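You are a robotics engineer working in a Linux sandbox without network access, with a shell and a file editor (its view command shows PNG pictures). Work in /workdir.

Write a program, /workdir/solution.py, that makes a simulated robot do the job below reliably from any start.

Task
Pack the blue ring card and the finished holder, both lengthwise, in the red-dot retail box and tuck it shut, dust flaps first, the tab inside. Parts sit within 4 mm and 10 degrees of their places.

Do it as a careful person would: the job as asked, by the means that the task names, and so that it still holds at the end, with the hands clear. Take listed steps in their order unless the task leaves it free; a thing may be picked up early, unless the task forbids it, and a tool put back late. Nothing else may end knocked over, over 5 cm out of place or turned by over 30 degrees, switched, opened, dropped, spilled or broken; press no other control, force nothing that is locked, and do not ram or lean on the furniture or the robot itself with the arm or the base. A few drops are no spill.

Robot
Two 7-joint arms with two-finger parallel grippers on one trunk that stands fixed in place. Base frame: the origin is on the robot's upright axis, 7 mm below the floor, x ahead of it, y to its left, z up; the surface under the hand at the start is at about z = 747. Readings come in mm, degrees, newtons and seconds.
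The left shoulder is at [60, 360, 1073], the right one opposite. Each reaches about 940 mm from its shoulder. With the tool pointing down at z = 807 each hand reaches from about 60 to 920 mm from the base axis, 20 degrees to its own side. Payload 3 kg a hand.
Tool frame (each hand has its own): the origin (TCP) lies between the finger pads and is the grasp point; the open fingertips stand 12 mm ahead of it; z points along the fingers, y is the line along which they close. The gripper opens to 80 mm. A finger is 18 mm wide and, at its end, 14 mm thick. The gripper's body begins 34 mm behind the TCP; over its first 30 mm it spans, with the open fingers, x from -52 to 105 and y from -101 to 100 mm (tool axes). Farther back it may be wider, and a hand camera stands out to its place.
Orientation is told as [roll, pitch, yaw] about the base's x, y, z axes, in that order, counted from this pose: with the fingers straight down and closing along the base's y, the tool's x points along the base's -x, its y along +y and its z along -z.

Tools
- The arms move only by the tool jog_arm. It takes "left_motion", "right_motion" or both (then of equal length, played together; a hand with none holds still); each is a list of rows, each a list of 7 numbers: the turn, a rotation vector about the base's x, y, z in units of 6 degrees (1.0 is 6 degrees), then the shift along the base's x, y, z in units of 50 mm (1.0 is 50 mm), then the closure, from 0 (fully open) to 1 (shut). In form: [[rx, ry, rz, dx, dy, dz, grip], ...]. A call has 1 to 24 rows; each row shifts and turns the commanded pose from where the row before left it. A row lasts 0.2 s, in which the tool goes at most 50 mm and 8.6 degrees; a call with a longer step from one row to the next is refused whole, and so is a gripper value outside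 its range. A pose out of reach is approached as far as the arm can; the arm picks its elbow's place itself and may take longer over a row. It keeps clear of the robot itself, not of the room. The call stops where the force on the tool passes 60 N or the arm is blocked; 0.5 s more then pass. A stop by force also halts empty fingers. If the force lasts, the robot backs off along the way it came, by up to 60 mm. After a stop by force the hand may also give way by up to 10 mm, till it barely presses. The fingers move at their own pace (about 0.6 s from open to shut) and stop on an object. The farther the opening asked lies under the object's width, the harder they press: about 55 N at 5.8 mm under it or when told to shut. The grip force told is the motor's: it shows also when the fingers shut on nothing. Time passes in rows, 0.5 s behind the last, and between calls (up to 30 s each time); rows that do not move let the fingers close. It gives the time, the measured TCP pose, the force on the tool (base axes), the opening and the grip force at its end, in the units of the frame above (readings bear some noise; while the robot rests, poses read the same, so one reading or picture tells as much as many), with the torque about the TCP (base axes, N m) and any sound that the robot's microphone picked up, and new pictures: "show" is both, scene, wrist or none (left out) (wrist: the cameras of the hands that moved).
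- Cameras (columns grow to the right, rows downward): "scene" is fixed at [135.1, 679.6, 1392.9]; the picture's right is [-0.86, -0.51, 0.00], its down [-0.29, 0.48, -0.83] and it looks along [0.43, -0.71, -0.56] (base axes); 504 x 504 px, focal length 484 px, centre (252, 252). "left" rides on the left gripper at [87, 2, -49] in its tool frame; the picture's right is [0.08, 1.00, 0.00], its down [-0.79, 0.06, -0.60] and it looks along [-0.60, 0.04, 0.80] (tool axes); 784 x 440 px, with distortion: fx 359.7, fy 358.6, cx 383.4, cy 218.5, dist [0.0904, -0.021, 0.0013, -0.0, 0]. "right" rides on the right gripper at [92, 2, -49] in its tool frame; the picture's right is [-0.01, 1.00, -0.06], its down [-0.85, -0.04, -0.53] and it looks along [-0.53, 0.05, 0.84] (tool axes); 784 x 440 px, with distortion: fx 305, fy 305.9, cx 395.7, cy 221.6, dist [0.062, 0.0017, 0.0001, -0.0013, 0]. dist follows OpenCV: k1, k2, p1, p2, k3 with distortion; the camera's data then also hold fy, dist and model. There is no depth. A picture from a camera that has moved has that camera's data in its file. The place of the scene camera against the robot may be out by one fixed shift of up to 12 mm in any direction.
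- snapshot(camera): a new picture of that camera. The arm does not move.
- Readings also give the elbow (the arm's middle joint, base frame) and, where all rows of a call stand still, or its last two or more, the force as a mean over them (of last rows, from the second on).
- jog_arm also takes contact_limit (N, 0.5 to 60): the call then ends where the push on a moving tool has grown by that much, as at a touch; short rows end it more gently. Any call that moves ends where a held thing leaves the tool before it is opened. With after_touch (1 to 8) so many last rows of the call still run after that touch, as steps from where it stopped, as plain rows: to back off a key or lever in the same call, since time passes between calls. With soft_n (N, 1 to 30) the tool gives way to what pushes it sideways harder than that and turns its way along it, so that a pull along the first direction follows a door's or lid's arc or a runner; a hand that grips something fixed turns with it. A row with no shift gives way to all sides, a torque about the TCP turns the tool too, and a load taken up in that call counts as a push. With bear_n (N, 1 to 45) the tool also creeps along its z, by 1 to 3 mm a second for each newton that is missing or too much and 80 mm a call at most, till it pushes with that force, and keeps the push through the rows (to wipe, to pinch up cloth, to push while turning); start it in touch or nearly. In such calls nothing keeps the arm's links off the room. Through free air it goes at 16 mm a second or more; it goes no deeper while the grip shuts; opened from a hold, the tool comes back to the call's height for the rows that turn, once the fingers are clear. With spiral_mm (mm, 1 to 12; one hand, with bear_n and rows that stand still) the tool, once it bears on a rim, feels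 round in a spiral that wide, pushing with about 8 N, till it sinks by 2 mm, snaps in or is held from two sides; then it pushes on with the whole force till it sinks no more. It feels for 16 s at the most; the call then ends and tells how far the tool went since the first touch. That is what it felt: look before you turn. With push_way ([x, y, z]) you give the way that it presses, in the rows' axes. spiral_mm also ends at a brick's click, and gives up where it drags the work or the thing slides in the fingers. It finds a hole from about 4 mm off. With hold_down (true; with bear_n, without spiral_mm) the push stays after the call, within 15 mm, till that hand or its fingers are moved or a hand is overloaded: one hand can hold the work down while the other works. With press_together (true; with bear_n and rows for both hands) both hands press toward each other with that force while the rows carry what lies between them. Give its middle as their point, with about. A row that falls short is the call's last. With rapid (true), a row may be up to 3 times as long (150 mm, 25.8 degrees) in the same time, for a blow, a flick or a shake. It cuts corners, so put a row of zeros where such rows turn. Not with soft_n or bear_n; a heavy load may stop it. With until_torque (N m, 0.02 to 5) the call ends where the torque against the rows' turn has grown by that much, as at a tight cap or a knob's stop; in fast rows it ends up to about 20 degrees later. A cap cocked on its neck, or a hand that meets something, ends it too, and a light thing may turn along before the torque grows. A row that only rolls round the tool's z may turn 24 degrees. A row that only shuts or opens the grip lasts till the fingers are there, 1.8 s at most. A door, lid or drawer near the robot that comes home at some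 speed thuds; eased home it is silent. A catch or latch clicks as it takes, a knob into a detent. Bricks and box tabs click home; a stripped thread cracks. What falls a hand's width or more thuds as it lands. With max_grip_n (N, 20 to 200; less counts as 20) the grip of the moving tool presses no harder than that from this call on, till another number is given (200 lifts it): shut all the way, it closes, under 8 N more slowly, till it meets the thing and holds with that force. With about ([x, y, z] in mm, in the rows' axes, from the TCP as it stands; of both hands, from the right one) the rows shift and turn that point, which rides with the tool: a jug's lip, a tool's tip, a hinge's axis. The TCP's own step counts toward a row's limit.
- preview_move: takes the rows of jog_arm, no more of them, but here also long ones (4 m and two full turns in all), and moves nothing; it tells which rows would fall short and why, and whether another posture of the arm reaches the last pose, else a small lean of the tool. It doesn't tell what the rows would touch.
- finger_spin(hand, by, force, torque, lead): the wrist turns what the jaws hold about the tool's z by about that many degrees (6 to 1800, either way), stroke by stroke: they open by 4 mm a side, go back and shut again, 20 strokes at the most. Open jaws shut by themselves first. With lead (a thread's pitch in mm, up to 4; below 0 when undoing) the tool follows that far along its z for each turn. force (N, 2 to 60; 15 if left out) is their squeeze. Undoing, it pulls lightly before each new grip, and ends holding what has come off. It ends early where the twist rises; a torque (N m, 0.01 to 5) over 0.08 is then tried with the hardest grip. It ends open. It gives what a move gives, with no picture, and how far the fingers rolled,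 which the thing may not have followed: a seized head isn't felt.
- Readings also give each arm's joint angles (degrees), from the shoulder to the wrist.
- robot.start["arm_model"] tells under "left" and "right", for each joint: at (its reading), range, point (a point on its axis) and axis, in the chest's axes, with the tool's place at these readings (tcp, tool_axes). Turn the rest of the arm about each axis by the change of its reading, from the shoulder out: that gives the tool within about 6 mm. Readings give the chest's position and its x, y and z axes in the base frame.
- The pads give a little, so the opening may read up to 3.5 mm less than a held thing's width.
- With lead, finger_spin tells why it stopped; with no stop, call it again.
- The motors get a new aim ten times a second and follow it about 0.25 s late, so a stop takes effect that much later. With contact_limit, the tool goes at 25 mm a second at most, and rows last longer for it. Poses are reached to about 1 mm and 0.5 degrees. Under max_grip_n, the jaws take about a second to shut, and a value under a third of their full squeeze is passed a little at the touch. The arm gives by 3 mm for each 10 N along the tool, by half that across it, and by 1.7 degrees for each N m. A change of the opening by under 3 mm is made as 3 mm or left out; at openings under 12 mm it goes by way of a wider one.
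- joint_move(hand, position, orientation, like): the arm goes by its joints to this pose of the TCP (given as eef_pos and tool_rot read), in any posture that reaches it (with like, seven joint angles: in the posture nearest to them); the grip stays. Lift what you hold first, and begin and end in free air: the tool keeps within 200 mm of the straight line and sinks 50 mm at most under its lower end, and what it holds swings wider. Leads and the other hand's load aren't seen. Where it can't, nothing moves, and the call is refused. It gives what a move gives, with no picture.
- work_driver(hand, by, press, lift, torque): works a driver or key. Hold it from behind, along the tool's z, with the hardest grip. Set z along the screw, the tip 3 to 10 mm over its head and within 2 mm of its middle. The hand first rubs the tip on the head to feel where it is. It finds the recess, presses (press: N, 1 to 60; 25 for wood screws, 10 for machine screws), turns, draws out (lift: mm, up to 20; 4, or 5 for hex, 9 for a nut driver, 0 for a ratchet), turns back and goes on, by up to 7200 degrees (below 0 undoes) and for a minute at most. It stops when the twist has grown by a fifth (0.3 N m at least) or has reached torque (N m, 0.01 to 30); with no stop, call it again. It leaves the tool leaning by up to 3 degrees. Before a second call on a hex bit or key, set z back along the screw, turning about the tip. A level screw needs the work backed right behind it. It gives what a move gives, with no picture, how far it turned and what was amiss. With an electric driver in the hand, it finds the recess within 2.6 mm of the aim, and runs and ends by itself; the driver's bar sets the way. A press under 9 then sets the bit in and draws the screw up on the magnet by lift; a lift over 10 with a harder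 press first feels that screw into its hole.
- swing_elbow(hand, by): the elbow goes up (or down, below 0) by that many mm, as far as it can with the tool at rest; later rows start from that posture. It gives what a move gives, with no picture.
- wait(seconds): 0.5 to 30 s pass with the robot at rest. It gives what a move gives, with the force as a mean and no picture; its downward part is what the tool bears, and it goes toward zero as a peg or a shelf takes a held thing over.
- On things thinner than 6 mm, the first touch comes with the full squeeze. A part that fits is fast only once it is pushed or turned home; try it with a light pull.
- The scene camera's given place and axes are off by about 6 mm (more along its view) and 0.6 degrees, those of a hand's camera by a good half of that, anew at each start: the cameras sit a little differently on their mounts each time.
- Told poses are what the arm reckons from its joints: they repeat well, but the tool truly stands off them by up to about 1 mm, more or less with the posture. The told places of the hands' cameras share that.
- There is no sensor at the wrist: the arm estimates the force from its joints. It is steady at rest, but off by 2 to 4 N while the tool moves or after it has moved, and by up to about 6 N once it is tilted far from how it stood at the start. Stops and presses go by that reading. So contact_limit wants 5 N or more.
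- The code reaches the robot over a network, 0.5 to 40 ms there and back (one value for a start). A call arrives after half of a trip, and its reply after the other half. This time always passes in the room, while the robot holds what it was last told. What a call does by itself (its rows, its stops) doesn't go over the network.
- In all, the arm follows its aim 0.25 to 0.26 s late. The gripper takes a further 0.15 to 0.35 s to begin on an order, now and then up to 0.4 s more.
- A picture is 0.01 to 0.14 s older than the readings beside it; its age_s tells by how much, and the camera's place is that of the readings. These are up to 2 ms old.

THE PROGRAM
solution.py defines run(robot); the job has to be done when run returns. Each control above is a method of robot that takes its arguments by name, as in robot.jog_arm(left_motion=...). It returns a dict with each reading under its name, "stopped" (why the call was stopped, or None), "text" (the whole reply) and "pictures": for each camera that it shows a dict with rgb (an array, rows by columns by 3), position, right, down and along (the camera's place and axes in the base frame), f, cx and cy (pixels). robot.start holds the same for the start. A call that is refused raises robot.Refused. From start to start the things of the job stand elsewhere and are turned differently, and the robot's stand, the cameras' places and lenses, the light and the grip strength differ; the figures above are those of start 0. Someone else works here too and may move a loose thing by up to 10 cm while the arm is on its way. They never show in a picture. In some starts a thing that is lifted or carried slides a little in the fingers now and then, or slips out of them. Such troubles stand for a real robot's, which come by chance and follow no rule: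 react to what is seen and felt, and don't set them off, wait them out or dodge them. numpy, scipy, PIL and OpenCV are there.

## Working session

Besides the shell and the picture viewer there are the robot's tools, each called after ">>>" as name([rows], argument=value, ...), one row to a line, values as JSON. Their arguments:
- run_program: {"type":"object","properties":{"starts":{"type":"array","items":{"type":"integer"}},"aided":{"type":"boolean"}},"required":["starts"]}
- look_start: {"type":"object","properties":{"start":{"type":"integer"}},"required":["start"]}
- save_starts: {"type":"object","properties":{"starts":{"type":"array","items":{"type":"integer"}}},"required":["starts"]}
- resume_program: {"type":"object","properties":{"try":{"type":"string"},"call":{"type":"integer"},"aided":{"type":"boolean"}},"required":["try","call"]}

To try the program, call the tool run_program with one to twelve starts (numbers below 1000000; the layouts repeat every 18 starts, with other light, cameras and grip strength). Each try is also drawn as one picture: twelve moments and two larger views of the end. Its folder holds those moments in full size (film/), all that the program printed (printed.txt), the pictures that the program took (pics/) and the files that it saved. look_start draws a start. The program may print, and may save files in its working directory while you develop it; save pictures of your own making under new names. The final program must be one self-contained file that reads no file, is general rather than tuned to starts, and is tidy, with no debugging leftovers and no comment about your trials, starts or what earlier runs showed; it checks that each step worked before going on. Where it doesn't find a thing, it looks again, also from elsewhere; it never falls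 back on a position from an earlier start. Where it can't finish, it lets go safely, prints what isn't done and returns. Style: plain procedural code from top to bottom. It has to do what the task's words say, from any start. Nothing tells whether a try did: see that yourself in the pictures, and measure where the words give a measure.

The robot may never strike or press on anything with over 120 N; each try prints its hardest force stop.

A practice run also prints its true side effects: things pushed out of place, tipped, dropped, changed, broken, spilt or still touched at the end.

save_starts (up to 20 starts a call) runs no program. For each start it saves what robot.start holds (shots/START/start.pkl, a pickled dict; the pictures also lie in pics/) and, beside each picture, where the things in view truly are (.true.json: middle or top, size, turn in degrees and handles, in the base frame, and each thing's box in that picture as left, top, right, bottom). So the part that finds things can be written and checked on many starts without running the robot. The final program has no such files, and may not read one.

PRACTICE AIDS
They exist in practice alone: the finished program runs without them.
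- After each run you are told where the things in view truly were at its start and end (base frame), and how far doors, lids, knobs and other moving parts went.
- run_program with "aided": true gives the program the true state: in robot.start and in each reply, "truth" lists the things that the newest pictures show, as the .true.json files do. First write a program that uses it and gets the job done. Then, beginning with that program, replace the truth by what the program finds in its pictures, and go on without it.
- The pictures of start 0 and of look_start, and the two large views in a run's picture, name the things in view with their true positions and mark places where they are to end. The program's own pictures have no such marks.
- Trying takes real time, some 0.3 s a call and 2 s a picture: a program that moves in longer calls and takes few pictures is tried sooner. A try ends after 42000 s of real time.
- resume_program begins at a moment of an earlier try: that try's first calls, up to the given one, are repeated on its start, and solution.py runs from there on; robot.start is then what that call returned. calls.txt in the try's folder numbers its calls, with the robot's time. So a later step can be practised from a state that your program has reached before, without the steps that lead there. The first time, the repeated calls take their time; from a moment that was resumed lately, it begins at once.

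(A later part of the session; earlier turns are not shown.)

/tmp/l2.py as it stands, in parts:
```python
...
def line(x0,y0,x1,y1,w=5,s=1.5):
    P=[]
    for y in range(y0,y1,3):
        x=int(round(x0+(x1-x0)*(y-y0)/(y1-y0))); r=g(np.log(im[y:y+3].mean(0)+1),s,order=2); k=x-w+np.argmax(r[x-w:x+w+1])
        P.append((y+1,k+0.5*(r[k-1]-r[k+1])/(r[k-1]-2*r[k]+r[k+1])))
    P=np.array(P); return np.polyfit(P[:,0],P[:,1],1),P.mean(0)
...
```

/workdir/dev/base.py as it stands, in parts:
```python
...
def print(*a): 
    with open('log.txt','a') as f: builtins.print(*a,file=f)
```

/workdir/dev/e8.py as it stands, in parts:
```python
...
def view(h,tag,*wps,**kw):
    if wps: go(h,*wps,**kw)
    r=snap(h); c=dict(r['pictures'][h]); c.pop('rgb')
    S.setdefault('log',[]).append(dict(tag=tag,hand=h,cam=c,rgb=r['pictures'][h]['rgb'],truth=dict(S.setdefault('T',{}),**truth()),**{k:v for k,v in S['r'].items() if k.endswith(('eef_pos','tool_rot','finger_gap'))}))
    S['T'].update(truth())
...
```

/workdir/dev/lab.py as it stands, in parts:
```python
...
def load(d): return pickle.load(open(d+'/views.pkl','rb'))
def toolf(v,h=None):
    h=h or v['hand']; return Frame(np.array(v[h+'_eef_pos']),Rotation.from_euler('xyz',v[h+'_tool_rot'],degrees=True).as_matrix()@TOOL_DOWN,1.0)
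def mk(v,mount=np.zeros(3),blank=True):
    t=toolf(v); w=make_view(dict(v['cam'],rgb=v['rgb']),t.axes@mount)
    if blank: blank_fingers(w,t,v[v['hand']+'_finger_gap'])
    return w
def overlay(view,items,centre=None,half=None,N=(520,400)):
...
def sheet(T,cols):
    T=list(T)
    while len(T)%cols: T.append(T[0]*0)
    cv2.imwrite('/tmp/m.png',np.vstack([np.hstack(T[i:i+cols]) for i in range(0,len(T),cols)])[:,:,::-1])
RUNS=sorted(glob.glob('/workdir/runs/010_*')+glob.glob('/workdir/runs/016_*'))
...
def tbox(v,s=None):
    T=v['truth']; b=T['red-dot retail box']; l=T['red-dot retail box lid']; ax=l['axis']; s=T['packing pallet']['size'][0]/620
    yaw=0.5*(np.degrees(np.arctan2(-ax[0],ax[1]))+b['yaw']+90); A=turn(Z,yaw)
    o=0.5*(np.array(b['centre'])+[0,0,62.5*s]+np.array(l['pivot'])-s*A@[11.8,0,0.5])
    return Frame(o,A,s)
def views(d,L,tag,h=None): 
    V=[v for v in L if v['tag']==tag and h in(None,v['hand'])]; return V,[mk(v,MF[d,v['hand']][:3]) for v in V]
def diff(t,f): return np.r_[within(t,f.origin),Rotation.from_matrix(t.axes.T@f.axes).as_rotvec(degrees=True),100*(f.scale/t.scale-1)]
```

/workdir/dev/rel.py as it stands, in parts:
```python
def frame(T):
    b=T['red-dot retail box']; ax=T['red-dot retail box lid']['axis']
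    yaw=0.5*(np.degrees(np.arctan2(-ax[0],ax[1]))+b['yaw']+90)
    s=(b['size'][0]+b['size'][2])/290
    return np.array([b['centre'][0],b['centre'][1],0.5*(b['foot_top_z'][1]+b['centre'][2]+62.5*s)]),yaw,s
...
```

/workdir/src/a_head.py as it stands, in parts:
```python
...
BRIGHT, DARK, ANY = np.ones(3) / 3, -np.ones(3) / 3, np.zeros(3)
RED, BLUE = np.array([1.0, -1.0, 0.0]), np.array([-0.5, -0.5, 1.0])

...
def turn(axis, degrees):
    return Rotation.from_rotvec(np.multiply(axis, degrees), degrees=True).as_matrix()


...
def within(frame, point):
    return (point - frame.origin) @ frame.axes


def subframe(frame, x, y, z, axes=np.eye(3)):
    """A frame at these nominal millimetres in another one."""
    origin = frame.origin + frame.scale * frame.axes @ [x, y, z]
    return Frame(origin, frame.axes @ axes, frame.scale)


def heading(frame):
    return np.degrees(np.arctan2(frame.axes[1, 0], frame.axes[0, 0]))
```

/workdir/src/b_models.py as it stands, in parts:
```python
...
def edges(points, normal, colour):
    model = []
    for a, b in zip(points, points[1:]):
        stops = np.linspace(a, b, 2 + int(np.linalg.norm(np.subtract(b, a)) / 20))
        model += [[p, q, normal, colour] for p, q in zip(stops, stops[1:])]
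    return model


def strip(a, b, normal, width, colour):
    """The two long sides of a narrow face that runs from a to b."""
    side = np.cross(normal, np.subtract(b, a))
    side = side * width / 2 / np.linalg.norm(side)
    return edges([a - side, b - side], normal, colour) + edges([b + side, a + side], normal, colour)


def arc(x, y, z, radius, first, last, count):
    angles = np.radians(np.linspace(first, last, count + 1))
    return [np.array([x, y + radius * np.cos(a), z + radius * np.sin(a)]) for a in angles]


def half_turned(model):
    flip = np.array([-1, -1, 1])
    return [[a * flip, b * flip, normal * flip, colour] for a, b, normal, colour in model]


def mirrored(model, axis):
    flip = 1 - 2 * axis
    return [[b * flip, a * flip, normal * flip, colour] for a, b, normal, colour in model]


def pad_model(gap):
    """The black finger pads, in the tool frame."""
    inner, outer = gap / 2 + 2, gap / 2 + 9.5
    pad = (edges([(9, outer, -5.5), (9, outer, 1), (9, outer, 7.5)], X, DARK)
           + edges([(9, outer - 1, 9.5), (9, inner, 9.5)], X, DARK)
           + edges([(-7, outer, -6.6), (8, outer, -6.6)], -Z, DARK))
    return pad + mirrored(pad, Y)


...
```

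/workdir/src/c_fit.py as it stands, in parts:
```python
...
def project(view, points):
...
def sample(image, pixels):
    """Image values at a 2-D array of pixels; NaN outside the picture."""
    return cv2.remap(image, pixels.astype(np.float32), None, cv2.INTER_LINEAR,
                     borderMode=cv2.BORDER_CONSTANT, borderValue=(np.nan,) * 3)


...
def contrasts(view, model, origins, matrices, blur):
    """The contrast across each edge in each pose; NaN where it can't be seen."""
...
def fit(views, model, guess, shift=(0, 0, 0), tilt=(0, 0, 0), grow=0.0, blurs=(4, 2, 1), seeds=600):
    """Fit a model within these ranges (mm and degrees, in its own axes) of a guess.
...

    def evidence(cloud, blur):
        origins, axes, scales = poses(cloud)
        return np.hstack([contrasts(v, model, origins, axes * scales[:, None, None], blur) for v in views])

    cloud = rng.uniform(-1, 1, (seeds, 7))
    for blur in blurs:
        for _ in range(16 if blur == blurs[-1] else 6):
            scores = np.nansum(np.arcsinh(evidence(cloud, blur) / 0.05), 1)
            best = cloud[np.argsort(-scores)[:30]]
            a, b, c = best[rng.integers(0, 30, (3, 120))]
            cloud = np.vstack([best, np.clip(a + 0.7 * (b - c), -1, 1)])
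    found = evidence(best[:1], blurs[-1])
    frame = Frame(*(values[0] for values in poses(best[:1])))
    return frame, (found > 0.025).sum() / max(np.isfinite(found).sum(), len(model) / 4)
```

View /tmp/m.png

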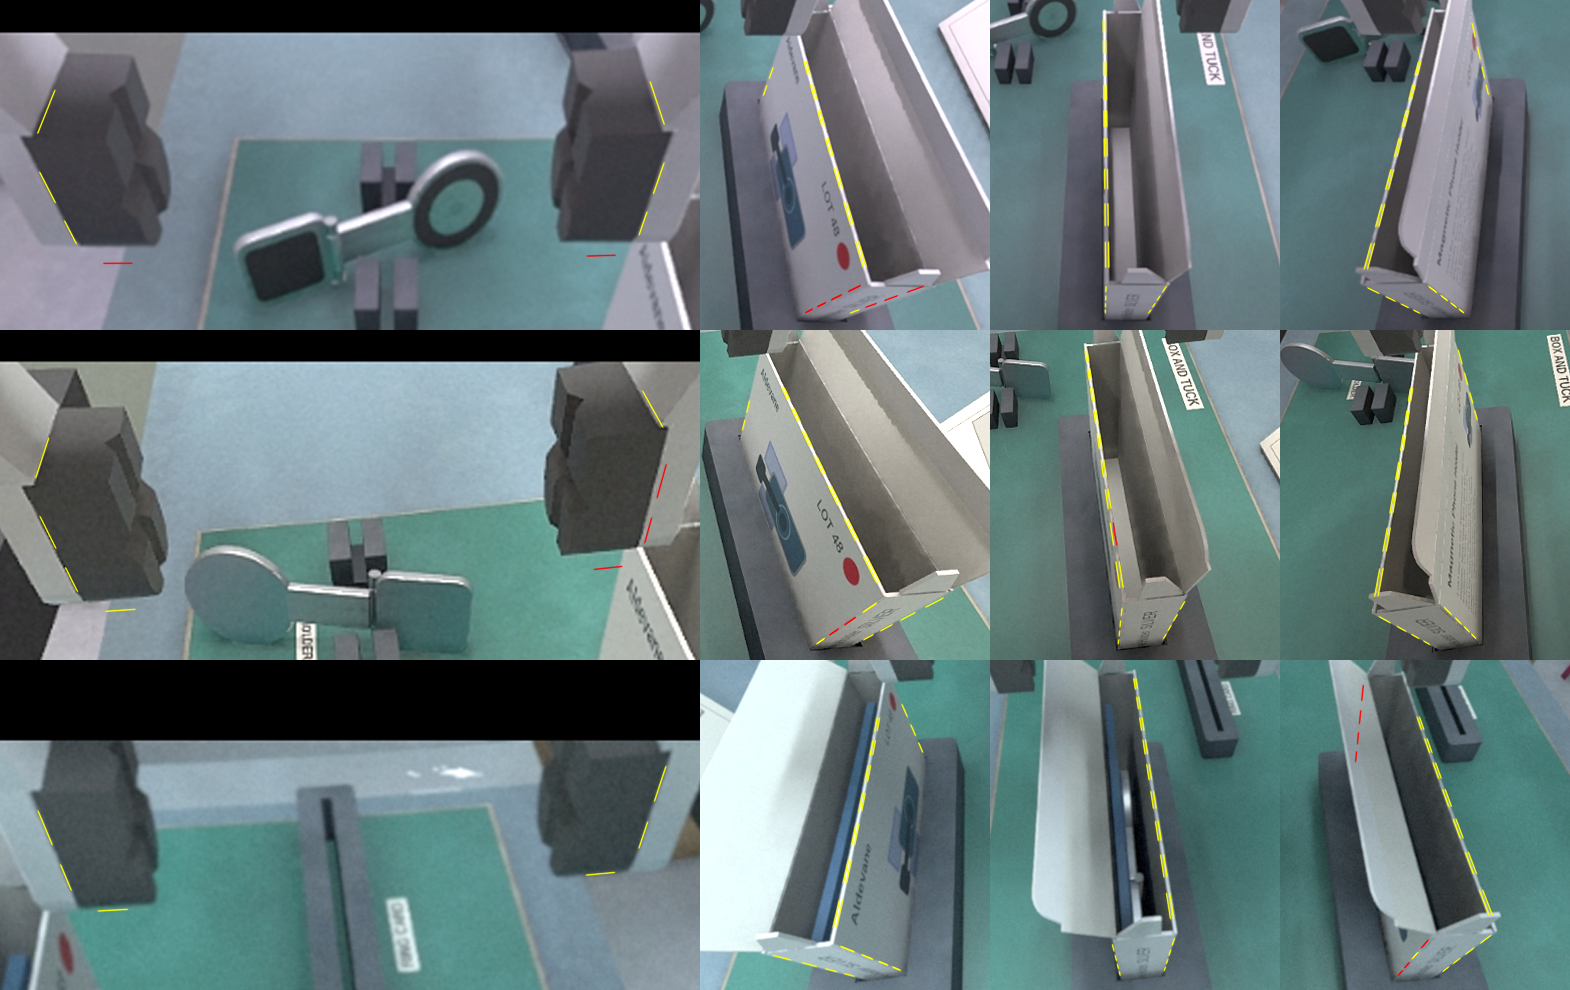

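```bash
cd /workdir
sed -i 's/(9, outer, -4), (9, outer, 3), (9, outer, 9)/(9, outer, -5.5), (9, outer, 1), (9, outer, 7.5)/; s/(9, outer - 1, 11), (9, inner, 11)/(9, outer - 1, 9.5), (9, inner, 9.5)/; s/-5\.1)/-6.6)/g; s/arc(-12.5, -66, -15/arc(-12.5, -67.3, -13.5/' src/b_models.py
cat > dev/t5.py <<'EOF'
exec(open('/workdir/dev/lab.py').read())
BA=pickle.load(open('/workdir/dev/mounts.pkl','rb')); M={}
for d in RUNS:
    L=load(d); o=[]
    for h,tags in(('right',('box0','box1')),('left',('box2','holder0'))):
        for tag in tags[::-1]:
            V=[v for v in L if v['tag']==tag]; W=[]
            for v in V: w=mk(v,blank=False); f=toolf(v); W.append(w._replace(origin=within(f,w.origin),axes=f.axes.T@w.axes))
            f,q=fit(W,pad_model(v[h+'_finger_gap']),Frame(np.zeros(3),np.eye(3),1),shift=(11,7,13),tilt=(0,0,1),seeds=3000)
            M[d,h]=-f.origin; o.append(f"{-f.origin-BA[d,h][:3]} {heading(f):.1f} {q:.1f}")
    print(d[-2:],*o)
pickle.dump(M,open('/workdir/dev/mounts_f.pkl','wb'))
EOF
python dev/t5.py
cat >> dev/lab.py <<'EOF'
def tholder(v):
    T=v['truth']; t=T['finished holder']; s=T['packing pallet']['size'][0]/620; th=np.degrees((t['foot_top_z'][1]-t['foot_top_z'][0]-56*s)/(146*s))
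    return Frame(np.array(t['centre']),turn(Z,t['yaw']+90)@turn(X,-th),s)
def tcard(v):
    T=v['truth']; t=T['ring card']; s=T['packing pallet']['size'][0]/620
    return Frame(np.array(t['centre'])+[0,0,50*s],turn(Z,t['yaw']-90),s)
def ortho(w,f,a,b,ra,rb,k,off=(0,0,0)):
    A,B=np.meshgrid(np.arange(ra[0],ra[1],1/k),np.arange(rb[1],rb[0],-1/k)); P=f.origin+f.scale*(A[...,None]*a+B[...,None]*b+off)@f.axes.T
    im=(np.clip(np.nan_to_num(sample(w.rgb,project(w,P)))/2.2,0,1)**0.8*255).astype(np.uint8)
    for x in range(int(np.ceil(ra[0]/10))*10,ra[1],10): u=int((x-ra[0])*k); cv2.line(im,(u,0),(u,8),(255,255,0)); cv2.putText(im,str(x),(u-8,20),0,0.33,(255,255,0))
    for y in range(int(np.ceil(rb[0]/10))*10,rb[1],10): u=int((rb[1]-y)*k); cv2.line(im,(0,u),(8,u),(255,255,0)); cv2.putText(im,str(y),(10,u+4),0,0.33,(255,255,0))
    return im
EOF
cat > dev/t6.py <<'EOF'
exec(open('/workdir/dev/lab.py').read())
T=[]
for d,tag,i in(('21','holder0',1),('20','holder0',1),('22','holder0',1),('27','holder0',0)):
    d='/workdir/runs/016_start'+d; L=load(d); V,W=views(d,L,tag); f=tholder(V[i]); sg=np.sign(within(f,W[i].origin)[0])
    T.append(ortho(W[i],f,Y,Z,(-80,80),(-35,37),4.8,(2.85*sg,0,0)))
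d='/workdir/runs/016_start20'; L=load(d); V,W=views(d,L,'holder0'); f=tbox(V[0])
T.append(np.hstack([ortho(W[0],f,Y,X,(260,340),(-220,-148),4.8,(0,0,-125)),ortho(W[1],f,Y,X,(260,340),(70,142),4.8,(0,0,-125))]))
V,W=views(d,L,'box2')
T.append(ortho(W[1],f,Y,X,(-20,140),(-42,30),4.8,(0,0,-85)))
sheet(T,2)
EOF
python dev/t6.py
```

```text
t0 [1.53 0.42 0.79] -0.3 1.0 [1.62 0.54 0.66] -0.4 1.0 [ 0.14  0.62 -3.95] -0.0 0.8 [ 0.02  0.6  -5.66] 0.3 0.8
t7 [-0.43  0.01 -3.43] -1.0 0.8 [-0.44 -0.22 -1.99] 0.5 0.8 [ 0.4  -0.05 -0.27] 0.2 1.0 [ 0.36 -0.22 -4.45] 0.2 0.7
19 [ 0.2   1.82 -2.58] -1.0 0.8 [ 0.36  1.64 -2.48] -1.0 0.8 [ 0.9   0.17 -0.24] 0.1 1.0 [0.77 0.13 0.14] -0.4 1.0
20 [ 2.15  0.72 -0.37] -1.0 0.9 [2.38 0.62 0.08] -0.0 1.0 [1.33 0.07 0.55] 1.0 0.9 [0.96 0.55 1.02] 0.5 1.0
21 [-0.51 -0.25 -2.02] -1.0 0.8 [ 0.51 -0.73 -1.36] -0.8 0.8 [2.48 0.52 0.27] -0.2 0.9 [2.57 0.69 0.26] -0.6 1.0
22 [ 0.17  0.72 -2.05] -1.0 0.9 [-0.01  0.94 -2.89] -1.0 0.8 [1.43 0.6  1.94] 0.6 1.0 [1.03 0.27 2.48] 0.5 1.0
23 [0.34 0.03 0.53] -0.1 0.9 [ 0.24 -0.04  0.46] -0.2 1.0 [1.42 0.45 0.89] 0.3 0.9 [1.73 0.15 0.35] 0.9 0.9
24 [ 0.    0.81 -3.06] -1.0 0.8 [ 0.49  0.66 -3.19] 0.1 0.8 [ 1.92 -0.62  0.6 ] 0.7 0.9 [ 1.69 -0.62  0.63] 1.0 0.9
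26 [-1.24  1.33 -0.74] -0.9 0.9 [-1.37  0.97 -0.45] -0.3 0.9 [ 1.13 -0.29 -1.97] 1.0 0.8 [ 1.51 -0.5  -1.49] 1.0 0.9
27 [ 0.84  0.45 -3.57] 1.0 0.8 [ 0.9   0.23 -3.75] 1.0 0.8 [-0.34 -0.26  0.02] -0.2 1.0 [-0.06 -0.26  0.12] -0.3 1.0
```

View /tmp/m.png

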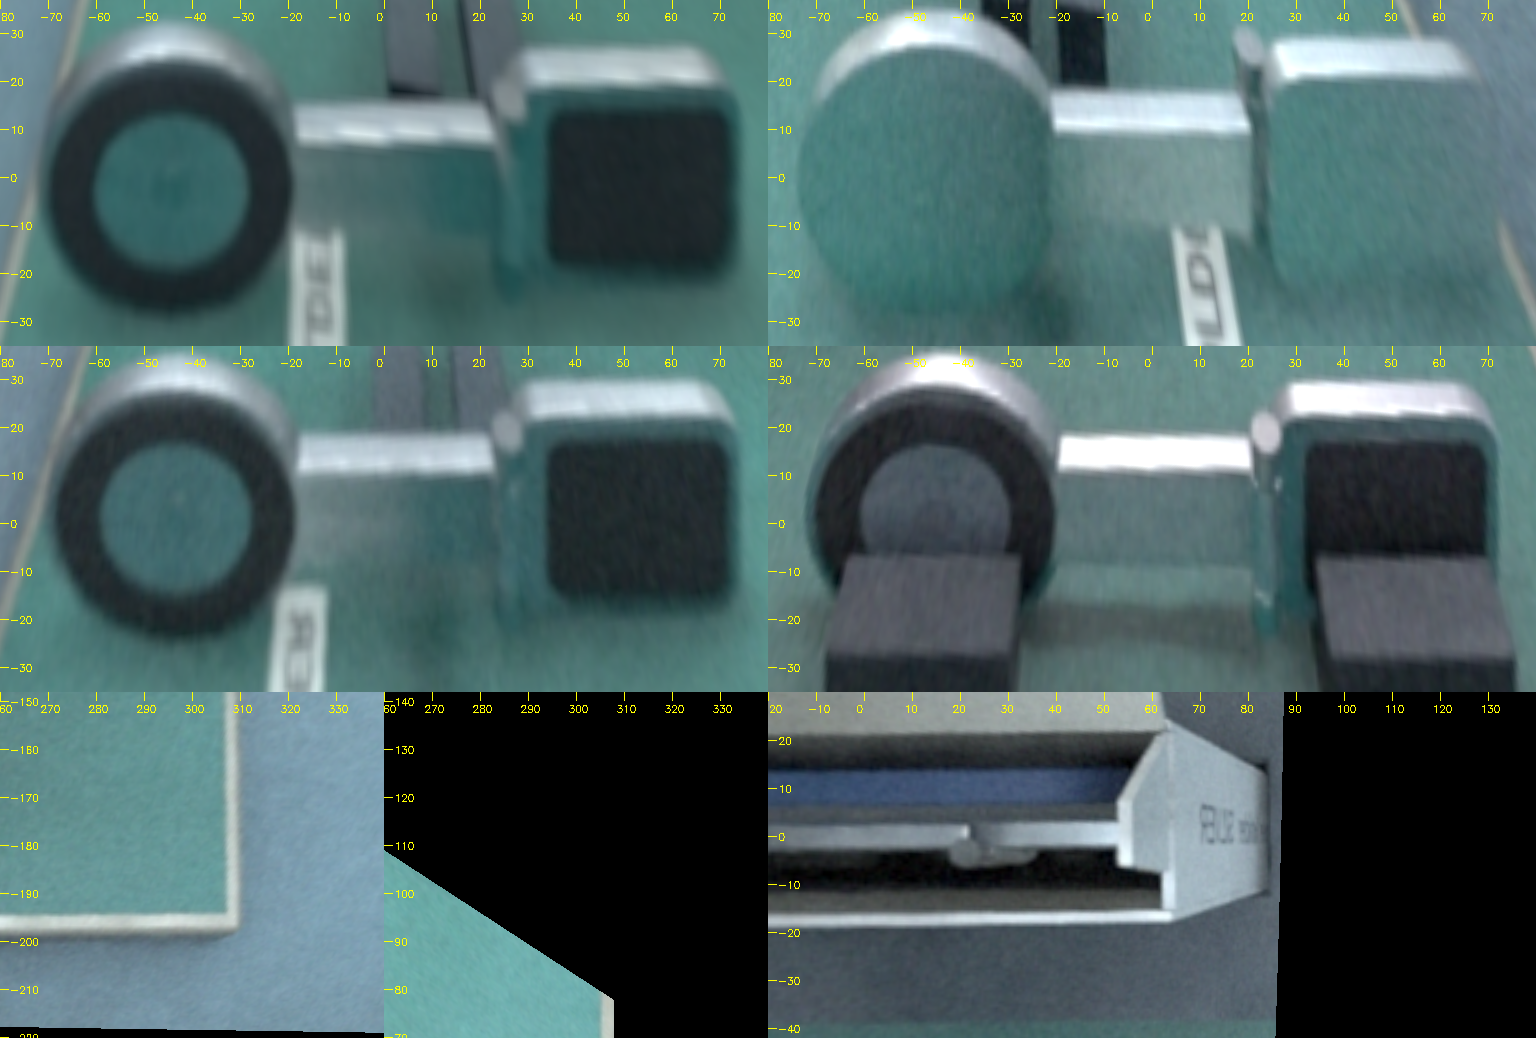

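```bash
cd /workdir && cat > dev/t7.py <<'EOF'
exec(open('/workdir/dev/lab.py').read())
from scipy.optimize import minimize
T=[]
for d,h,tag in(('19','right','box0'),('27','right','box0')):
    d='/workdir/runs/016_start'+d; L=load(d)
    V=[v for v in L if v['tag']==tag]; W=[]
    for v in V: w=mk(v,blank=False); f=toolf(v); W.append(w._replace(origin=within(f,w.origin),axes=f.axes.T@w.axes))
    m=np.array(pad_model(v[h+'_finger_gap']),float); p0=-MF[d,h]; best=[]
    for dz in np.arange(-6,2.1,0.75):
        P=p0+np.array([[x,y,dz] for x in np.arange(-3,3,.15) for y in np.arange(-1,1,.1)]); c=np.array([contrasts(w,m,P,np.tile(np.eye(3),(len(P),1,1)),1) for w in W]); s=np.nansum(np.arcsinh(c/.05),(0,2)); i=s.argmax()
        print(P[i]-p0,s[i].round(1),c[:,i].mean(0)); best.append((s[i],tuple(P[i])))
    T.append(overlay(W[1],[(m,Frame(np.array(max(best)[1]),np.eye(3),1))],N=(1400,400)))
sheet(T,1)
EOF
python dev/t7.py
```

```text
[ 0.45  0.2  -6.  ] 25.9 [ 0.15  0.39 -0.     nan  0.1   0.34  0.     nan]
[ 0.45  0.2  -5.25] 27.4 [ 0.19  0.38 -0.     nan  0.15  0.34 -0.     nan]
[ 0.45  0.2  -4.5 ] 28.4 [ 0.23  0.38  0.     nan  0.18  0.35 -0.     nan]
[ 0.45  0.2  -3.75] 29.6 [ 0.27  0.38  0.   -0.    0.21  0.35  0.     nan]
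[ 0.6  0.2 -3. ] 30.8 [ 0.31  0.36  0.03 -0.    0.24  0.34  0.   -0.02]
[ 0.75  0.2  -2.25] 39.0 [ 0.34  0.33  0.23 -0.    0.26  0.32  0.12 -0.02]
[ 0.3  0.2 -1.5] 43.5 [ 0.39  0.38  0.18  0.    0.33  0.36  0.33 -0.02]
[ 0.15  0.2  -0.75] 40.2 [ 0.36  0.37 -0.01  0.01  0.34  0.36  0.48 -0.01]
[-0.   0.2  0. ] 38.2 [ 0.33  0.35 -0.02  0.14  0.33  0.35  0.12 -0.01]
[0.15 0.3  0.75] 43.5 [ 0.39  0.37 -0.01  0.25  0.32  0.33  0.01  0.15]
[0.45 0.3  1.5 ] 39.9 [ 0.36  0.27 -0.01  0.08  0.35  0.34 -0.    0.25]
[ 0.15 -0.2  -6.  ] 15.6 [  nan  0.37 -0.     nan   nan  0.31  0.     nan]
[ 0.15 -0.2  -5.25] 15.7 [  nan  0.37 -0.     nan   nan  0.32  0.     nan]
[ 0.15 -0.2  -4.5 ] 15.5 [  nan  0.37 -0.     nan   nan  0.32  0.     nan]
[ 2.85  0.9  -3.75] 18.7 [  nan -0.    0.16   nan   nan  0.24  0.3    nan]
[ 2.25 -1.   -3.  ] 22.3 [ nan 0.32 0.24  nan  nan 0.   0.41  nan]
[ 1.65 -0.9  -2.25] 27.7 [ nan 0.37 0.21  nan  nan 0.   0.41  nan]
[ 0.45 -0.2  -1.5 ] 35.2 [ nan 0.34 0.24  nan  nan 0.3  0.46  nan]
[-0.3  -0.1  -0.75] 36.7 [0.35 0.36 0.2   nan  nan 0.25 0.41  nan]
[-1.65  0.6   0.  ] 31.0 [0.36 0.37 0.24  nan  nan 0.   0.44  nan]
[-0.   -0.2   0.75] 31.6 [ 0.36  0.35  0.     nan  0.32  0.34 -0.     nan]
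[-0.  -0.2  1.5] 31.4 [0.36 0.32 0.    nan 0.32 0.33 0.    nan]
```

View /tmp/m.png

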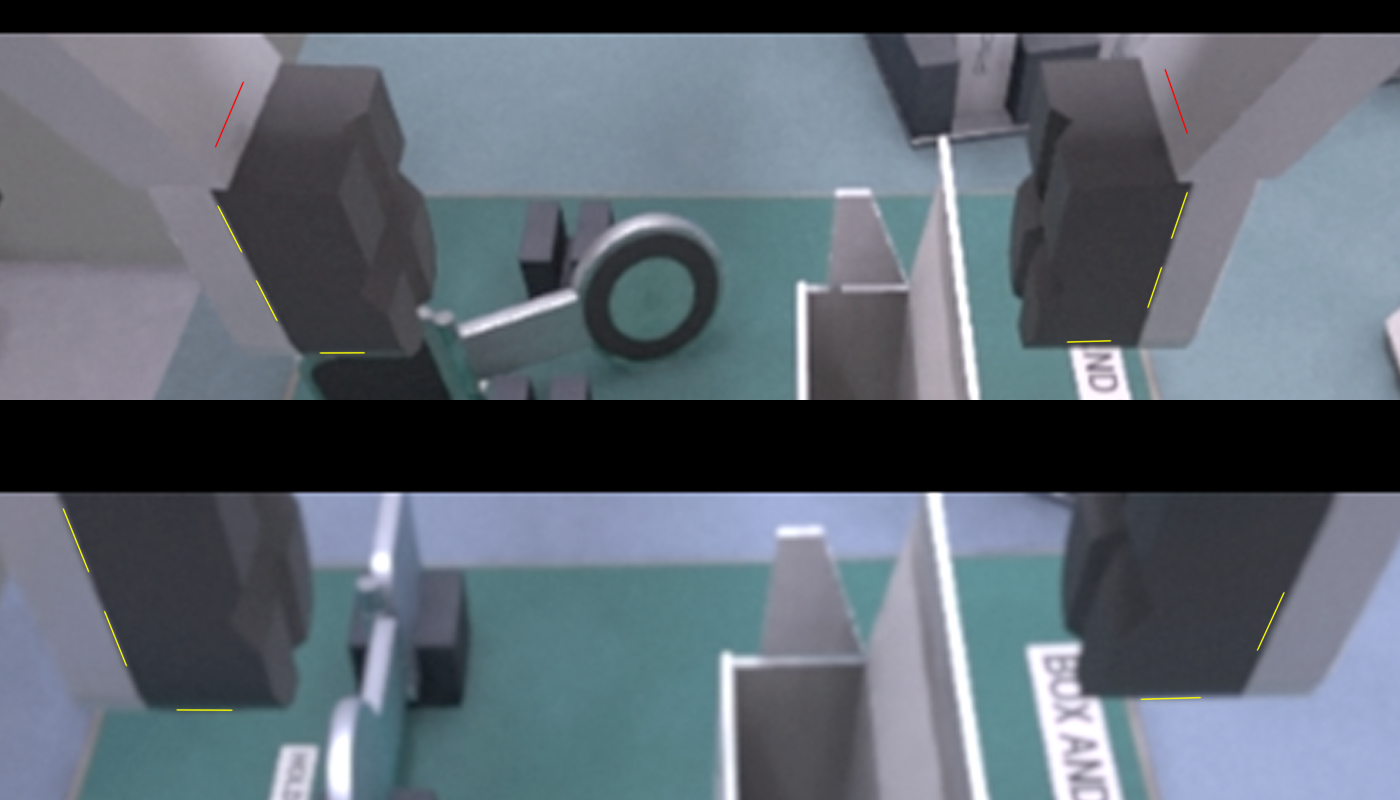

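```bash
cd /workdir && python - <<'EOF'
s=open('/workdir/src/b_models.py').read()
s=s[:s.index('def pad_model')]+'''def top_face(x, y, z, colour):
    """A level rectangle of these half sizes."""
    return edges([(x, -y, z), (x, y, z), (-x, y, z), (-x, -y, z), (x, -y, z)], Z, colour)


def uprights(x, y, top, bottom, colour):
    """The four upright edges of a block of these half sizes."""
    corner = (edges([(-x, y, top), (-x, y, bottom)], -X, colour)
              + edges([(-x, y, bottom), (-x, y, top)], Y, colour))
    side = corner + mirrored(corner, Y)
    return side + mirrored(side, X)


def pad_model(gap):
    """The ends of the black finger pads, in the tool frame."""
    y = gap / 2
    pad = (edges([(9, y + 9.5, -2), (9, y + 9.5, 3), (9, y + 9.5, 7.5)], X, DARK)
           + edges([(9, y + 8.5, 9.5), (9, y + 5, 9.5), (9, y + 2, 9.5)], X, DARK))
    return pad + mirrored(pad, Y)


PALLET = top_face(157, 307, 0, GREEN)
FRONT_RIM = strip((-11.7, -80, 0), (-11.7, 80, 0), Z, 1.3, BRIGHT)
RED_DOT = edges(arc(*DOT_PLACE, 6.5, 360, 0, 8), -X, RED)
BOX = FRONT_RIM + RED_DOT + uprights(12.5, 82.5, -3, -80, ANY)

CARD = top_face(2.5, 78, 0, BLUE) + uprights(2.5, 78, -3, -75, BLUE)
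CARD_FACE = edges([(-2.5, 78, -20), (-2.5, 78, -100), (-2.5, -78, -100), (-2.5, -78, -20)], -X, BLUE)

DISC_TOP = arc(0, -45, 0, 27.5, 45, 135, 4)
HOLDER_TOP = (strip((0.5, -19, 10.5), (0.5, 20, 10.5), Z, 4.7, BRIGHT)
              + strip((0.5, 29, 21.5), (0.5, 67, 21.5), Z, 4.7, BRIGHT)
              + [edge for a, b in zip(DISC_TOP, DISC_TOP[1:])
                 for edge in strip(a, b, np.cross(b - a, X) / np.linalg.norm(b - a), 5.7, BRIGHT)])
HOLDER_FACE = (edges(arc(-2.85, -45, 0, 25, 360, 0, 14), -X, DARK)
               + edges(arc(-2.85, -45, 0, 16, 0, 360, 10), -X, DARK)
               + edges([(-2.85, 70, 16.5), (-2.85, 70, -16.5), (-2.85, 32.5, -16.5),
                        (-2.85, 32.5, 16.5), (-2.85, 70, 16.5)], -X, DARK))


'''
s=s[:s.index('def half_turned')]+s[s.index('def mirrored'):]
open('/workdir/src/b_models.py','w').write(s)
s=open('/workdir/src/a_head.py').read()
s=s.replace("RED, BLUE = np.array([1.0, -1.0, 0.0]), np.array([-0.5, -0.5, 1.0])","RED, GREEN, BLUE = np.array([[1.0, -1.0, 0.0], [-1.0, 0.7, 0.0], [-1.0, -0.4, 1.0]])\nDOT_PLACE = np.array([-12.5, -67.3, -13.5])")
open('/workdir/src/a_head.py','w').write(s)
s=open('/workdir/src/c_fit.py').read()
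s=s.replace("""            scores = np.nansum(np.arcsinh(evidence(cloud, blur) / 0.05), 1)
""","""            votes = np.arcsinh(evidence(cloud, blur) / 0.05)
            usual = np.nansum(votes, 0) / np.maximum(np.isfinite(votes).sum(0), 1)
            scores = np.where(np.isfinite(votes), votes, usual).sum(1)
""")
open('/workdir/src/c_fit.py','w').write(s)
EOF
sed -i 's/tilt=(0,0,1),seeds/tilt=(0,0,2),seeds/' dev/t5.py; python dev/t5.py
cat > dev/t3.py <<'EOF'
exec(open('/workdir/dev/lab.py').read())
T=[];D={}; rng=np.random.default_rng(1)
def off(t,sh,y): return subframe(t,*(rng.uniform(-1,1,3)*sh),turn(Z,rng.uniform(-y,y)))
for d in RUNS:
    L=load(d); out=[]
    for tag in('box1','box2'):
        V,W=views(d,L,tag); t=tbox(V[-1])
        f,q=fit(W,BOX,off(t,(3,3,3),1),shift=(5,5,5),tilt=(0,0,3),blurs=(2,1))
        p,q2=fit(W,PALLET,subframe(t,-40,0,-125),shift=(8,8,8),tilt=(1.5,1.5,1.5),grow=0.02)
        out+=[*diff(t,f)[[0,1,2,5]],q,*diff(t,p)[[3,4,6]]]
    D.setdefault('box',[]).append(out)
    V,W=views(d,L,'card'); t=tcard(V[-1]); f,q=fit(W,CARD,off(t,(4,6,2),3),shift=(8,12,5),tilt=(0,0,6))
    V,W=views(d,L,'holder1'); t2=tholder(V[-1]); g=off(t2,(4,8,2),3); f2,q2=fit(W,HOLDER_TOP+HOLDER_FACE,g,shift=(8,15,4),tilt=(3,0,6),seeds=2000)
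    f3,q3=fit(W,HOLDER_TOP+HOLDER_FACE,g._replace(axes=turn(Z,180)@g.axes),shift=(8,15,4),tilt=(3,0,6),seeds=2000)
    D.setdefault('parts',[]).append([*diff(t,f)[[0,1,2,5]],q,*diff(t2,f2)[[0,1,2,3,5]],q2,q3])
for k in D: print(k); print(np.array(D[k]))
EOF
time python dev/t3.py
```

```text
t0 [1.5  0.42 0.84] -0.3 1.0 [1.56 0.55 0.75] -0.4 1.0 [ 0.07  0.69 -3.77] -0.2 1.0 [-0.21  0.67 -3.75] -0.4 1.0
t7 [-0.87 -0.14 -1.71] 0.3 1.0 [-0.71 -0.1  -1.82] 0.1 1.0 [ 0.36 -0.06 -0.25] 0.1 1.0 [ 0.36 -0.17 -0.07] -0.1 1.0
19 [-0.32  1.47 -0.68] 1.0 1.0 [-0.06  1.32 -0.89] 0.7 1.0 [ 0.82  0.1  -0.02] 0.5 1.0 [0.63 0.05 0.48] 0.1 1.0
20 [1.45 0.5  1.35] -0.4 1.0 [1.65 0.63 1.43] -0.3 1.0 [1.12 0.26 0.93] 0.6 1.0 [0.89 0.53 1.12] 0.5 1.0
21 [-0.88 -0.2  -0.28] -1.4 1.0 [-0.32 -0.66 -0.12] -1.1 1.0 [2.04 0.37 0.9 ] 0.2 1.0 [2.1  0.52 0.96] -0.2 1.0
22 [-0.56  0.61 -0.37] -0.1 1.0 [-0.06  0.77 -0.74] -0.1 1.0 [1.44 0.58 1.94] 0.6 1.0 [1.06 0.28 2.5 ] 0.4 1.0
23 [0.34 0.01 0.54] -0.0 1.0 [ 0.28 -0.01  0.41] -0.1 1.0 [0.84 0.43 1.84] -0.0 1.0 [1.03 0.33 2.08] 0.1 1.0
24 [-0.13  0.63 -0.93] 0.1 1.0 [-0.27  0.61 -0.99] 0.0 1.0 [ 1.47 -0.42  1.26] 0.1 1.0 [ 1.37 -0.34  1.51] -0.3 1.0
26 [-1.34  1.09 -0.02] 0.6 1.0 [-1.47  0.89  0.04] 0.6 1.0 [ 0.64 -0.12 -0.24] -0.0 1.0 [ 0.82 -0.31  0.2 ] -0.2 1.0
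27 [ 0.77  0.6  -2.35] 0.1 1.0 [ 0.79  0.42 -2.42] -0.0 1.0 [-0.29 -0.25 -0.  ] -0.2 1.0 [-0.03 -0.23  0.09] -0.3 1.0
box
[[-0.72 -0.28 -0.1   0.21  0.87 -0.22  0.1  -0.76 -0.36  1.78 -0.59 -0.07  0.93  0.52  0.3  -0.63]
 [-0.51 -1.18 -0.91  0.02  0.86 -0.45  0.24 -0.72 -0.41  0.16 -0.32  0.08  0.89  0.32  0.7  -0.  ]
 [-0.09 -0.69 -0.26 -0.18  0.87 -0.02  0.01 -1.17  0.05  0.1  -0.73  0.21  0.91 -0.1  -0.14 -0.54]
 [ 0.13 -0.75  0.59  0.01  0.82 -0.26 -0.16 -0.6   0.02 -0.12  0.96 -0.56  0.89  0.3  -1.01 -1.42]
 [ 0.77 -0.96 -0.02  0.41  0.87 -0.66  0.6   0.36  0.07  0.93 -0.22  0.24  0.96  0.34  0.33 -0.36]
 [ 0.44 -2.8   0.04 -0.03  0.74 -0.78  1.5   1.29  1.39  0.84  1.86  0.19  0.86 -0.21 -0.66 -1.06]
 [ 0.81  0.02  0.13  0.18  0.86 -0.04  0.13 -0.33 -0.19 -0.95 -0.34 -0.03  0.93 -0.03  0.21 -0.66]
 [ 0.39 -0.76 -0.05 -0.03  0.87 -0.71  0.42 -0.23 -0.38  0.45 -0.22 -0.09  0.91  0.21  0.05 -0.64]
 [ 0.48 -1.55 -0.53 -0.19  0.77 -0.35  0.18  0.14 -0.32 -0.05  0.14  0.02  0.86  0.2  -0.08 -0.13]
 [ 0.36 -0.93  0.24  0.13  0.85 -0.55  0.76 -0.61  0.05  0.37 -0.01  0.26  0.86  0.21  0.78 -0.29]]
parts
[[-0.62 -0.71 -1.15  0.4   0.86 -0.65  1.44 -1.81 -1.31 -0.18  0.88  0.68]
 [-0.66 -1.6  -2.04 -0.67  0.96 -0.5   0.36  0.33 -0.1  -0.24  0.9   0.76]
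 [ 0.1  -0.3  -0.74 -1.    0.83  0.38 -0.27  0.1  -0.37 -0.31  0.97  0.59]
 [ 0.27 -0.58 -1.04  0.13  0.84 -0.02 -0.47  0.04 -1.23 -0.04  0.94  0.74]
 [ 1.15 -0.67 -1.82 -0.32  0.81 -0.97 -0.67  1.01 -0.4  -0.32  0.91  0.72]
 [ 0.01 -2.19 -0.49 -1.01  0.81 -1.07  1.28  0.25 -0.16  0.67  0.95  0.67]
 [ 0.91  0.16 -0.55  0.54  0.89  0.07 -0.41 -0.05 -0.74  0.54  0.93  0.67]
 [ 1.13 -0.18 -1.46 -0.51  0.84 -0.8   0.85  1.33  0.47 -0.    1.    0.56]
 [-0.01 -0.38 -1.11 -0.01  0.86 -0.88 -0.52  0.04 -0.76  0.06  0.91  0.57]
 [-0.27 -0.13 -0.97  0.29  0.87  0.1   0.41  0.36 -0.    0.49  0.9   0.75]]
real	0m19.553s
user	0m19.452s
sys	0m0.300s
```

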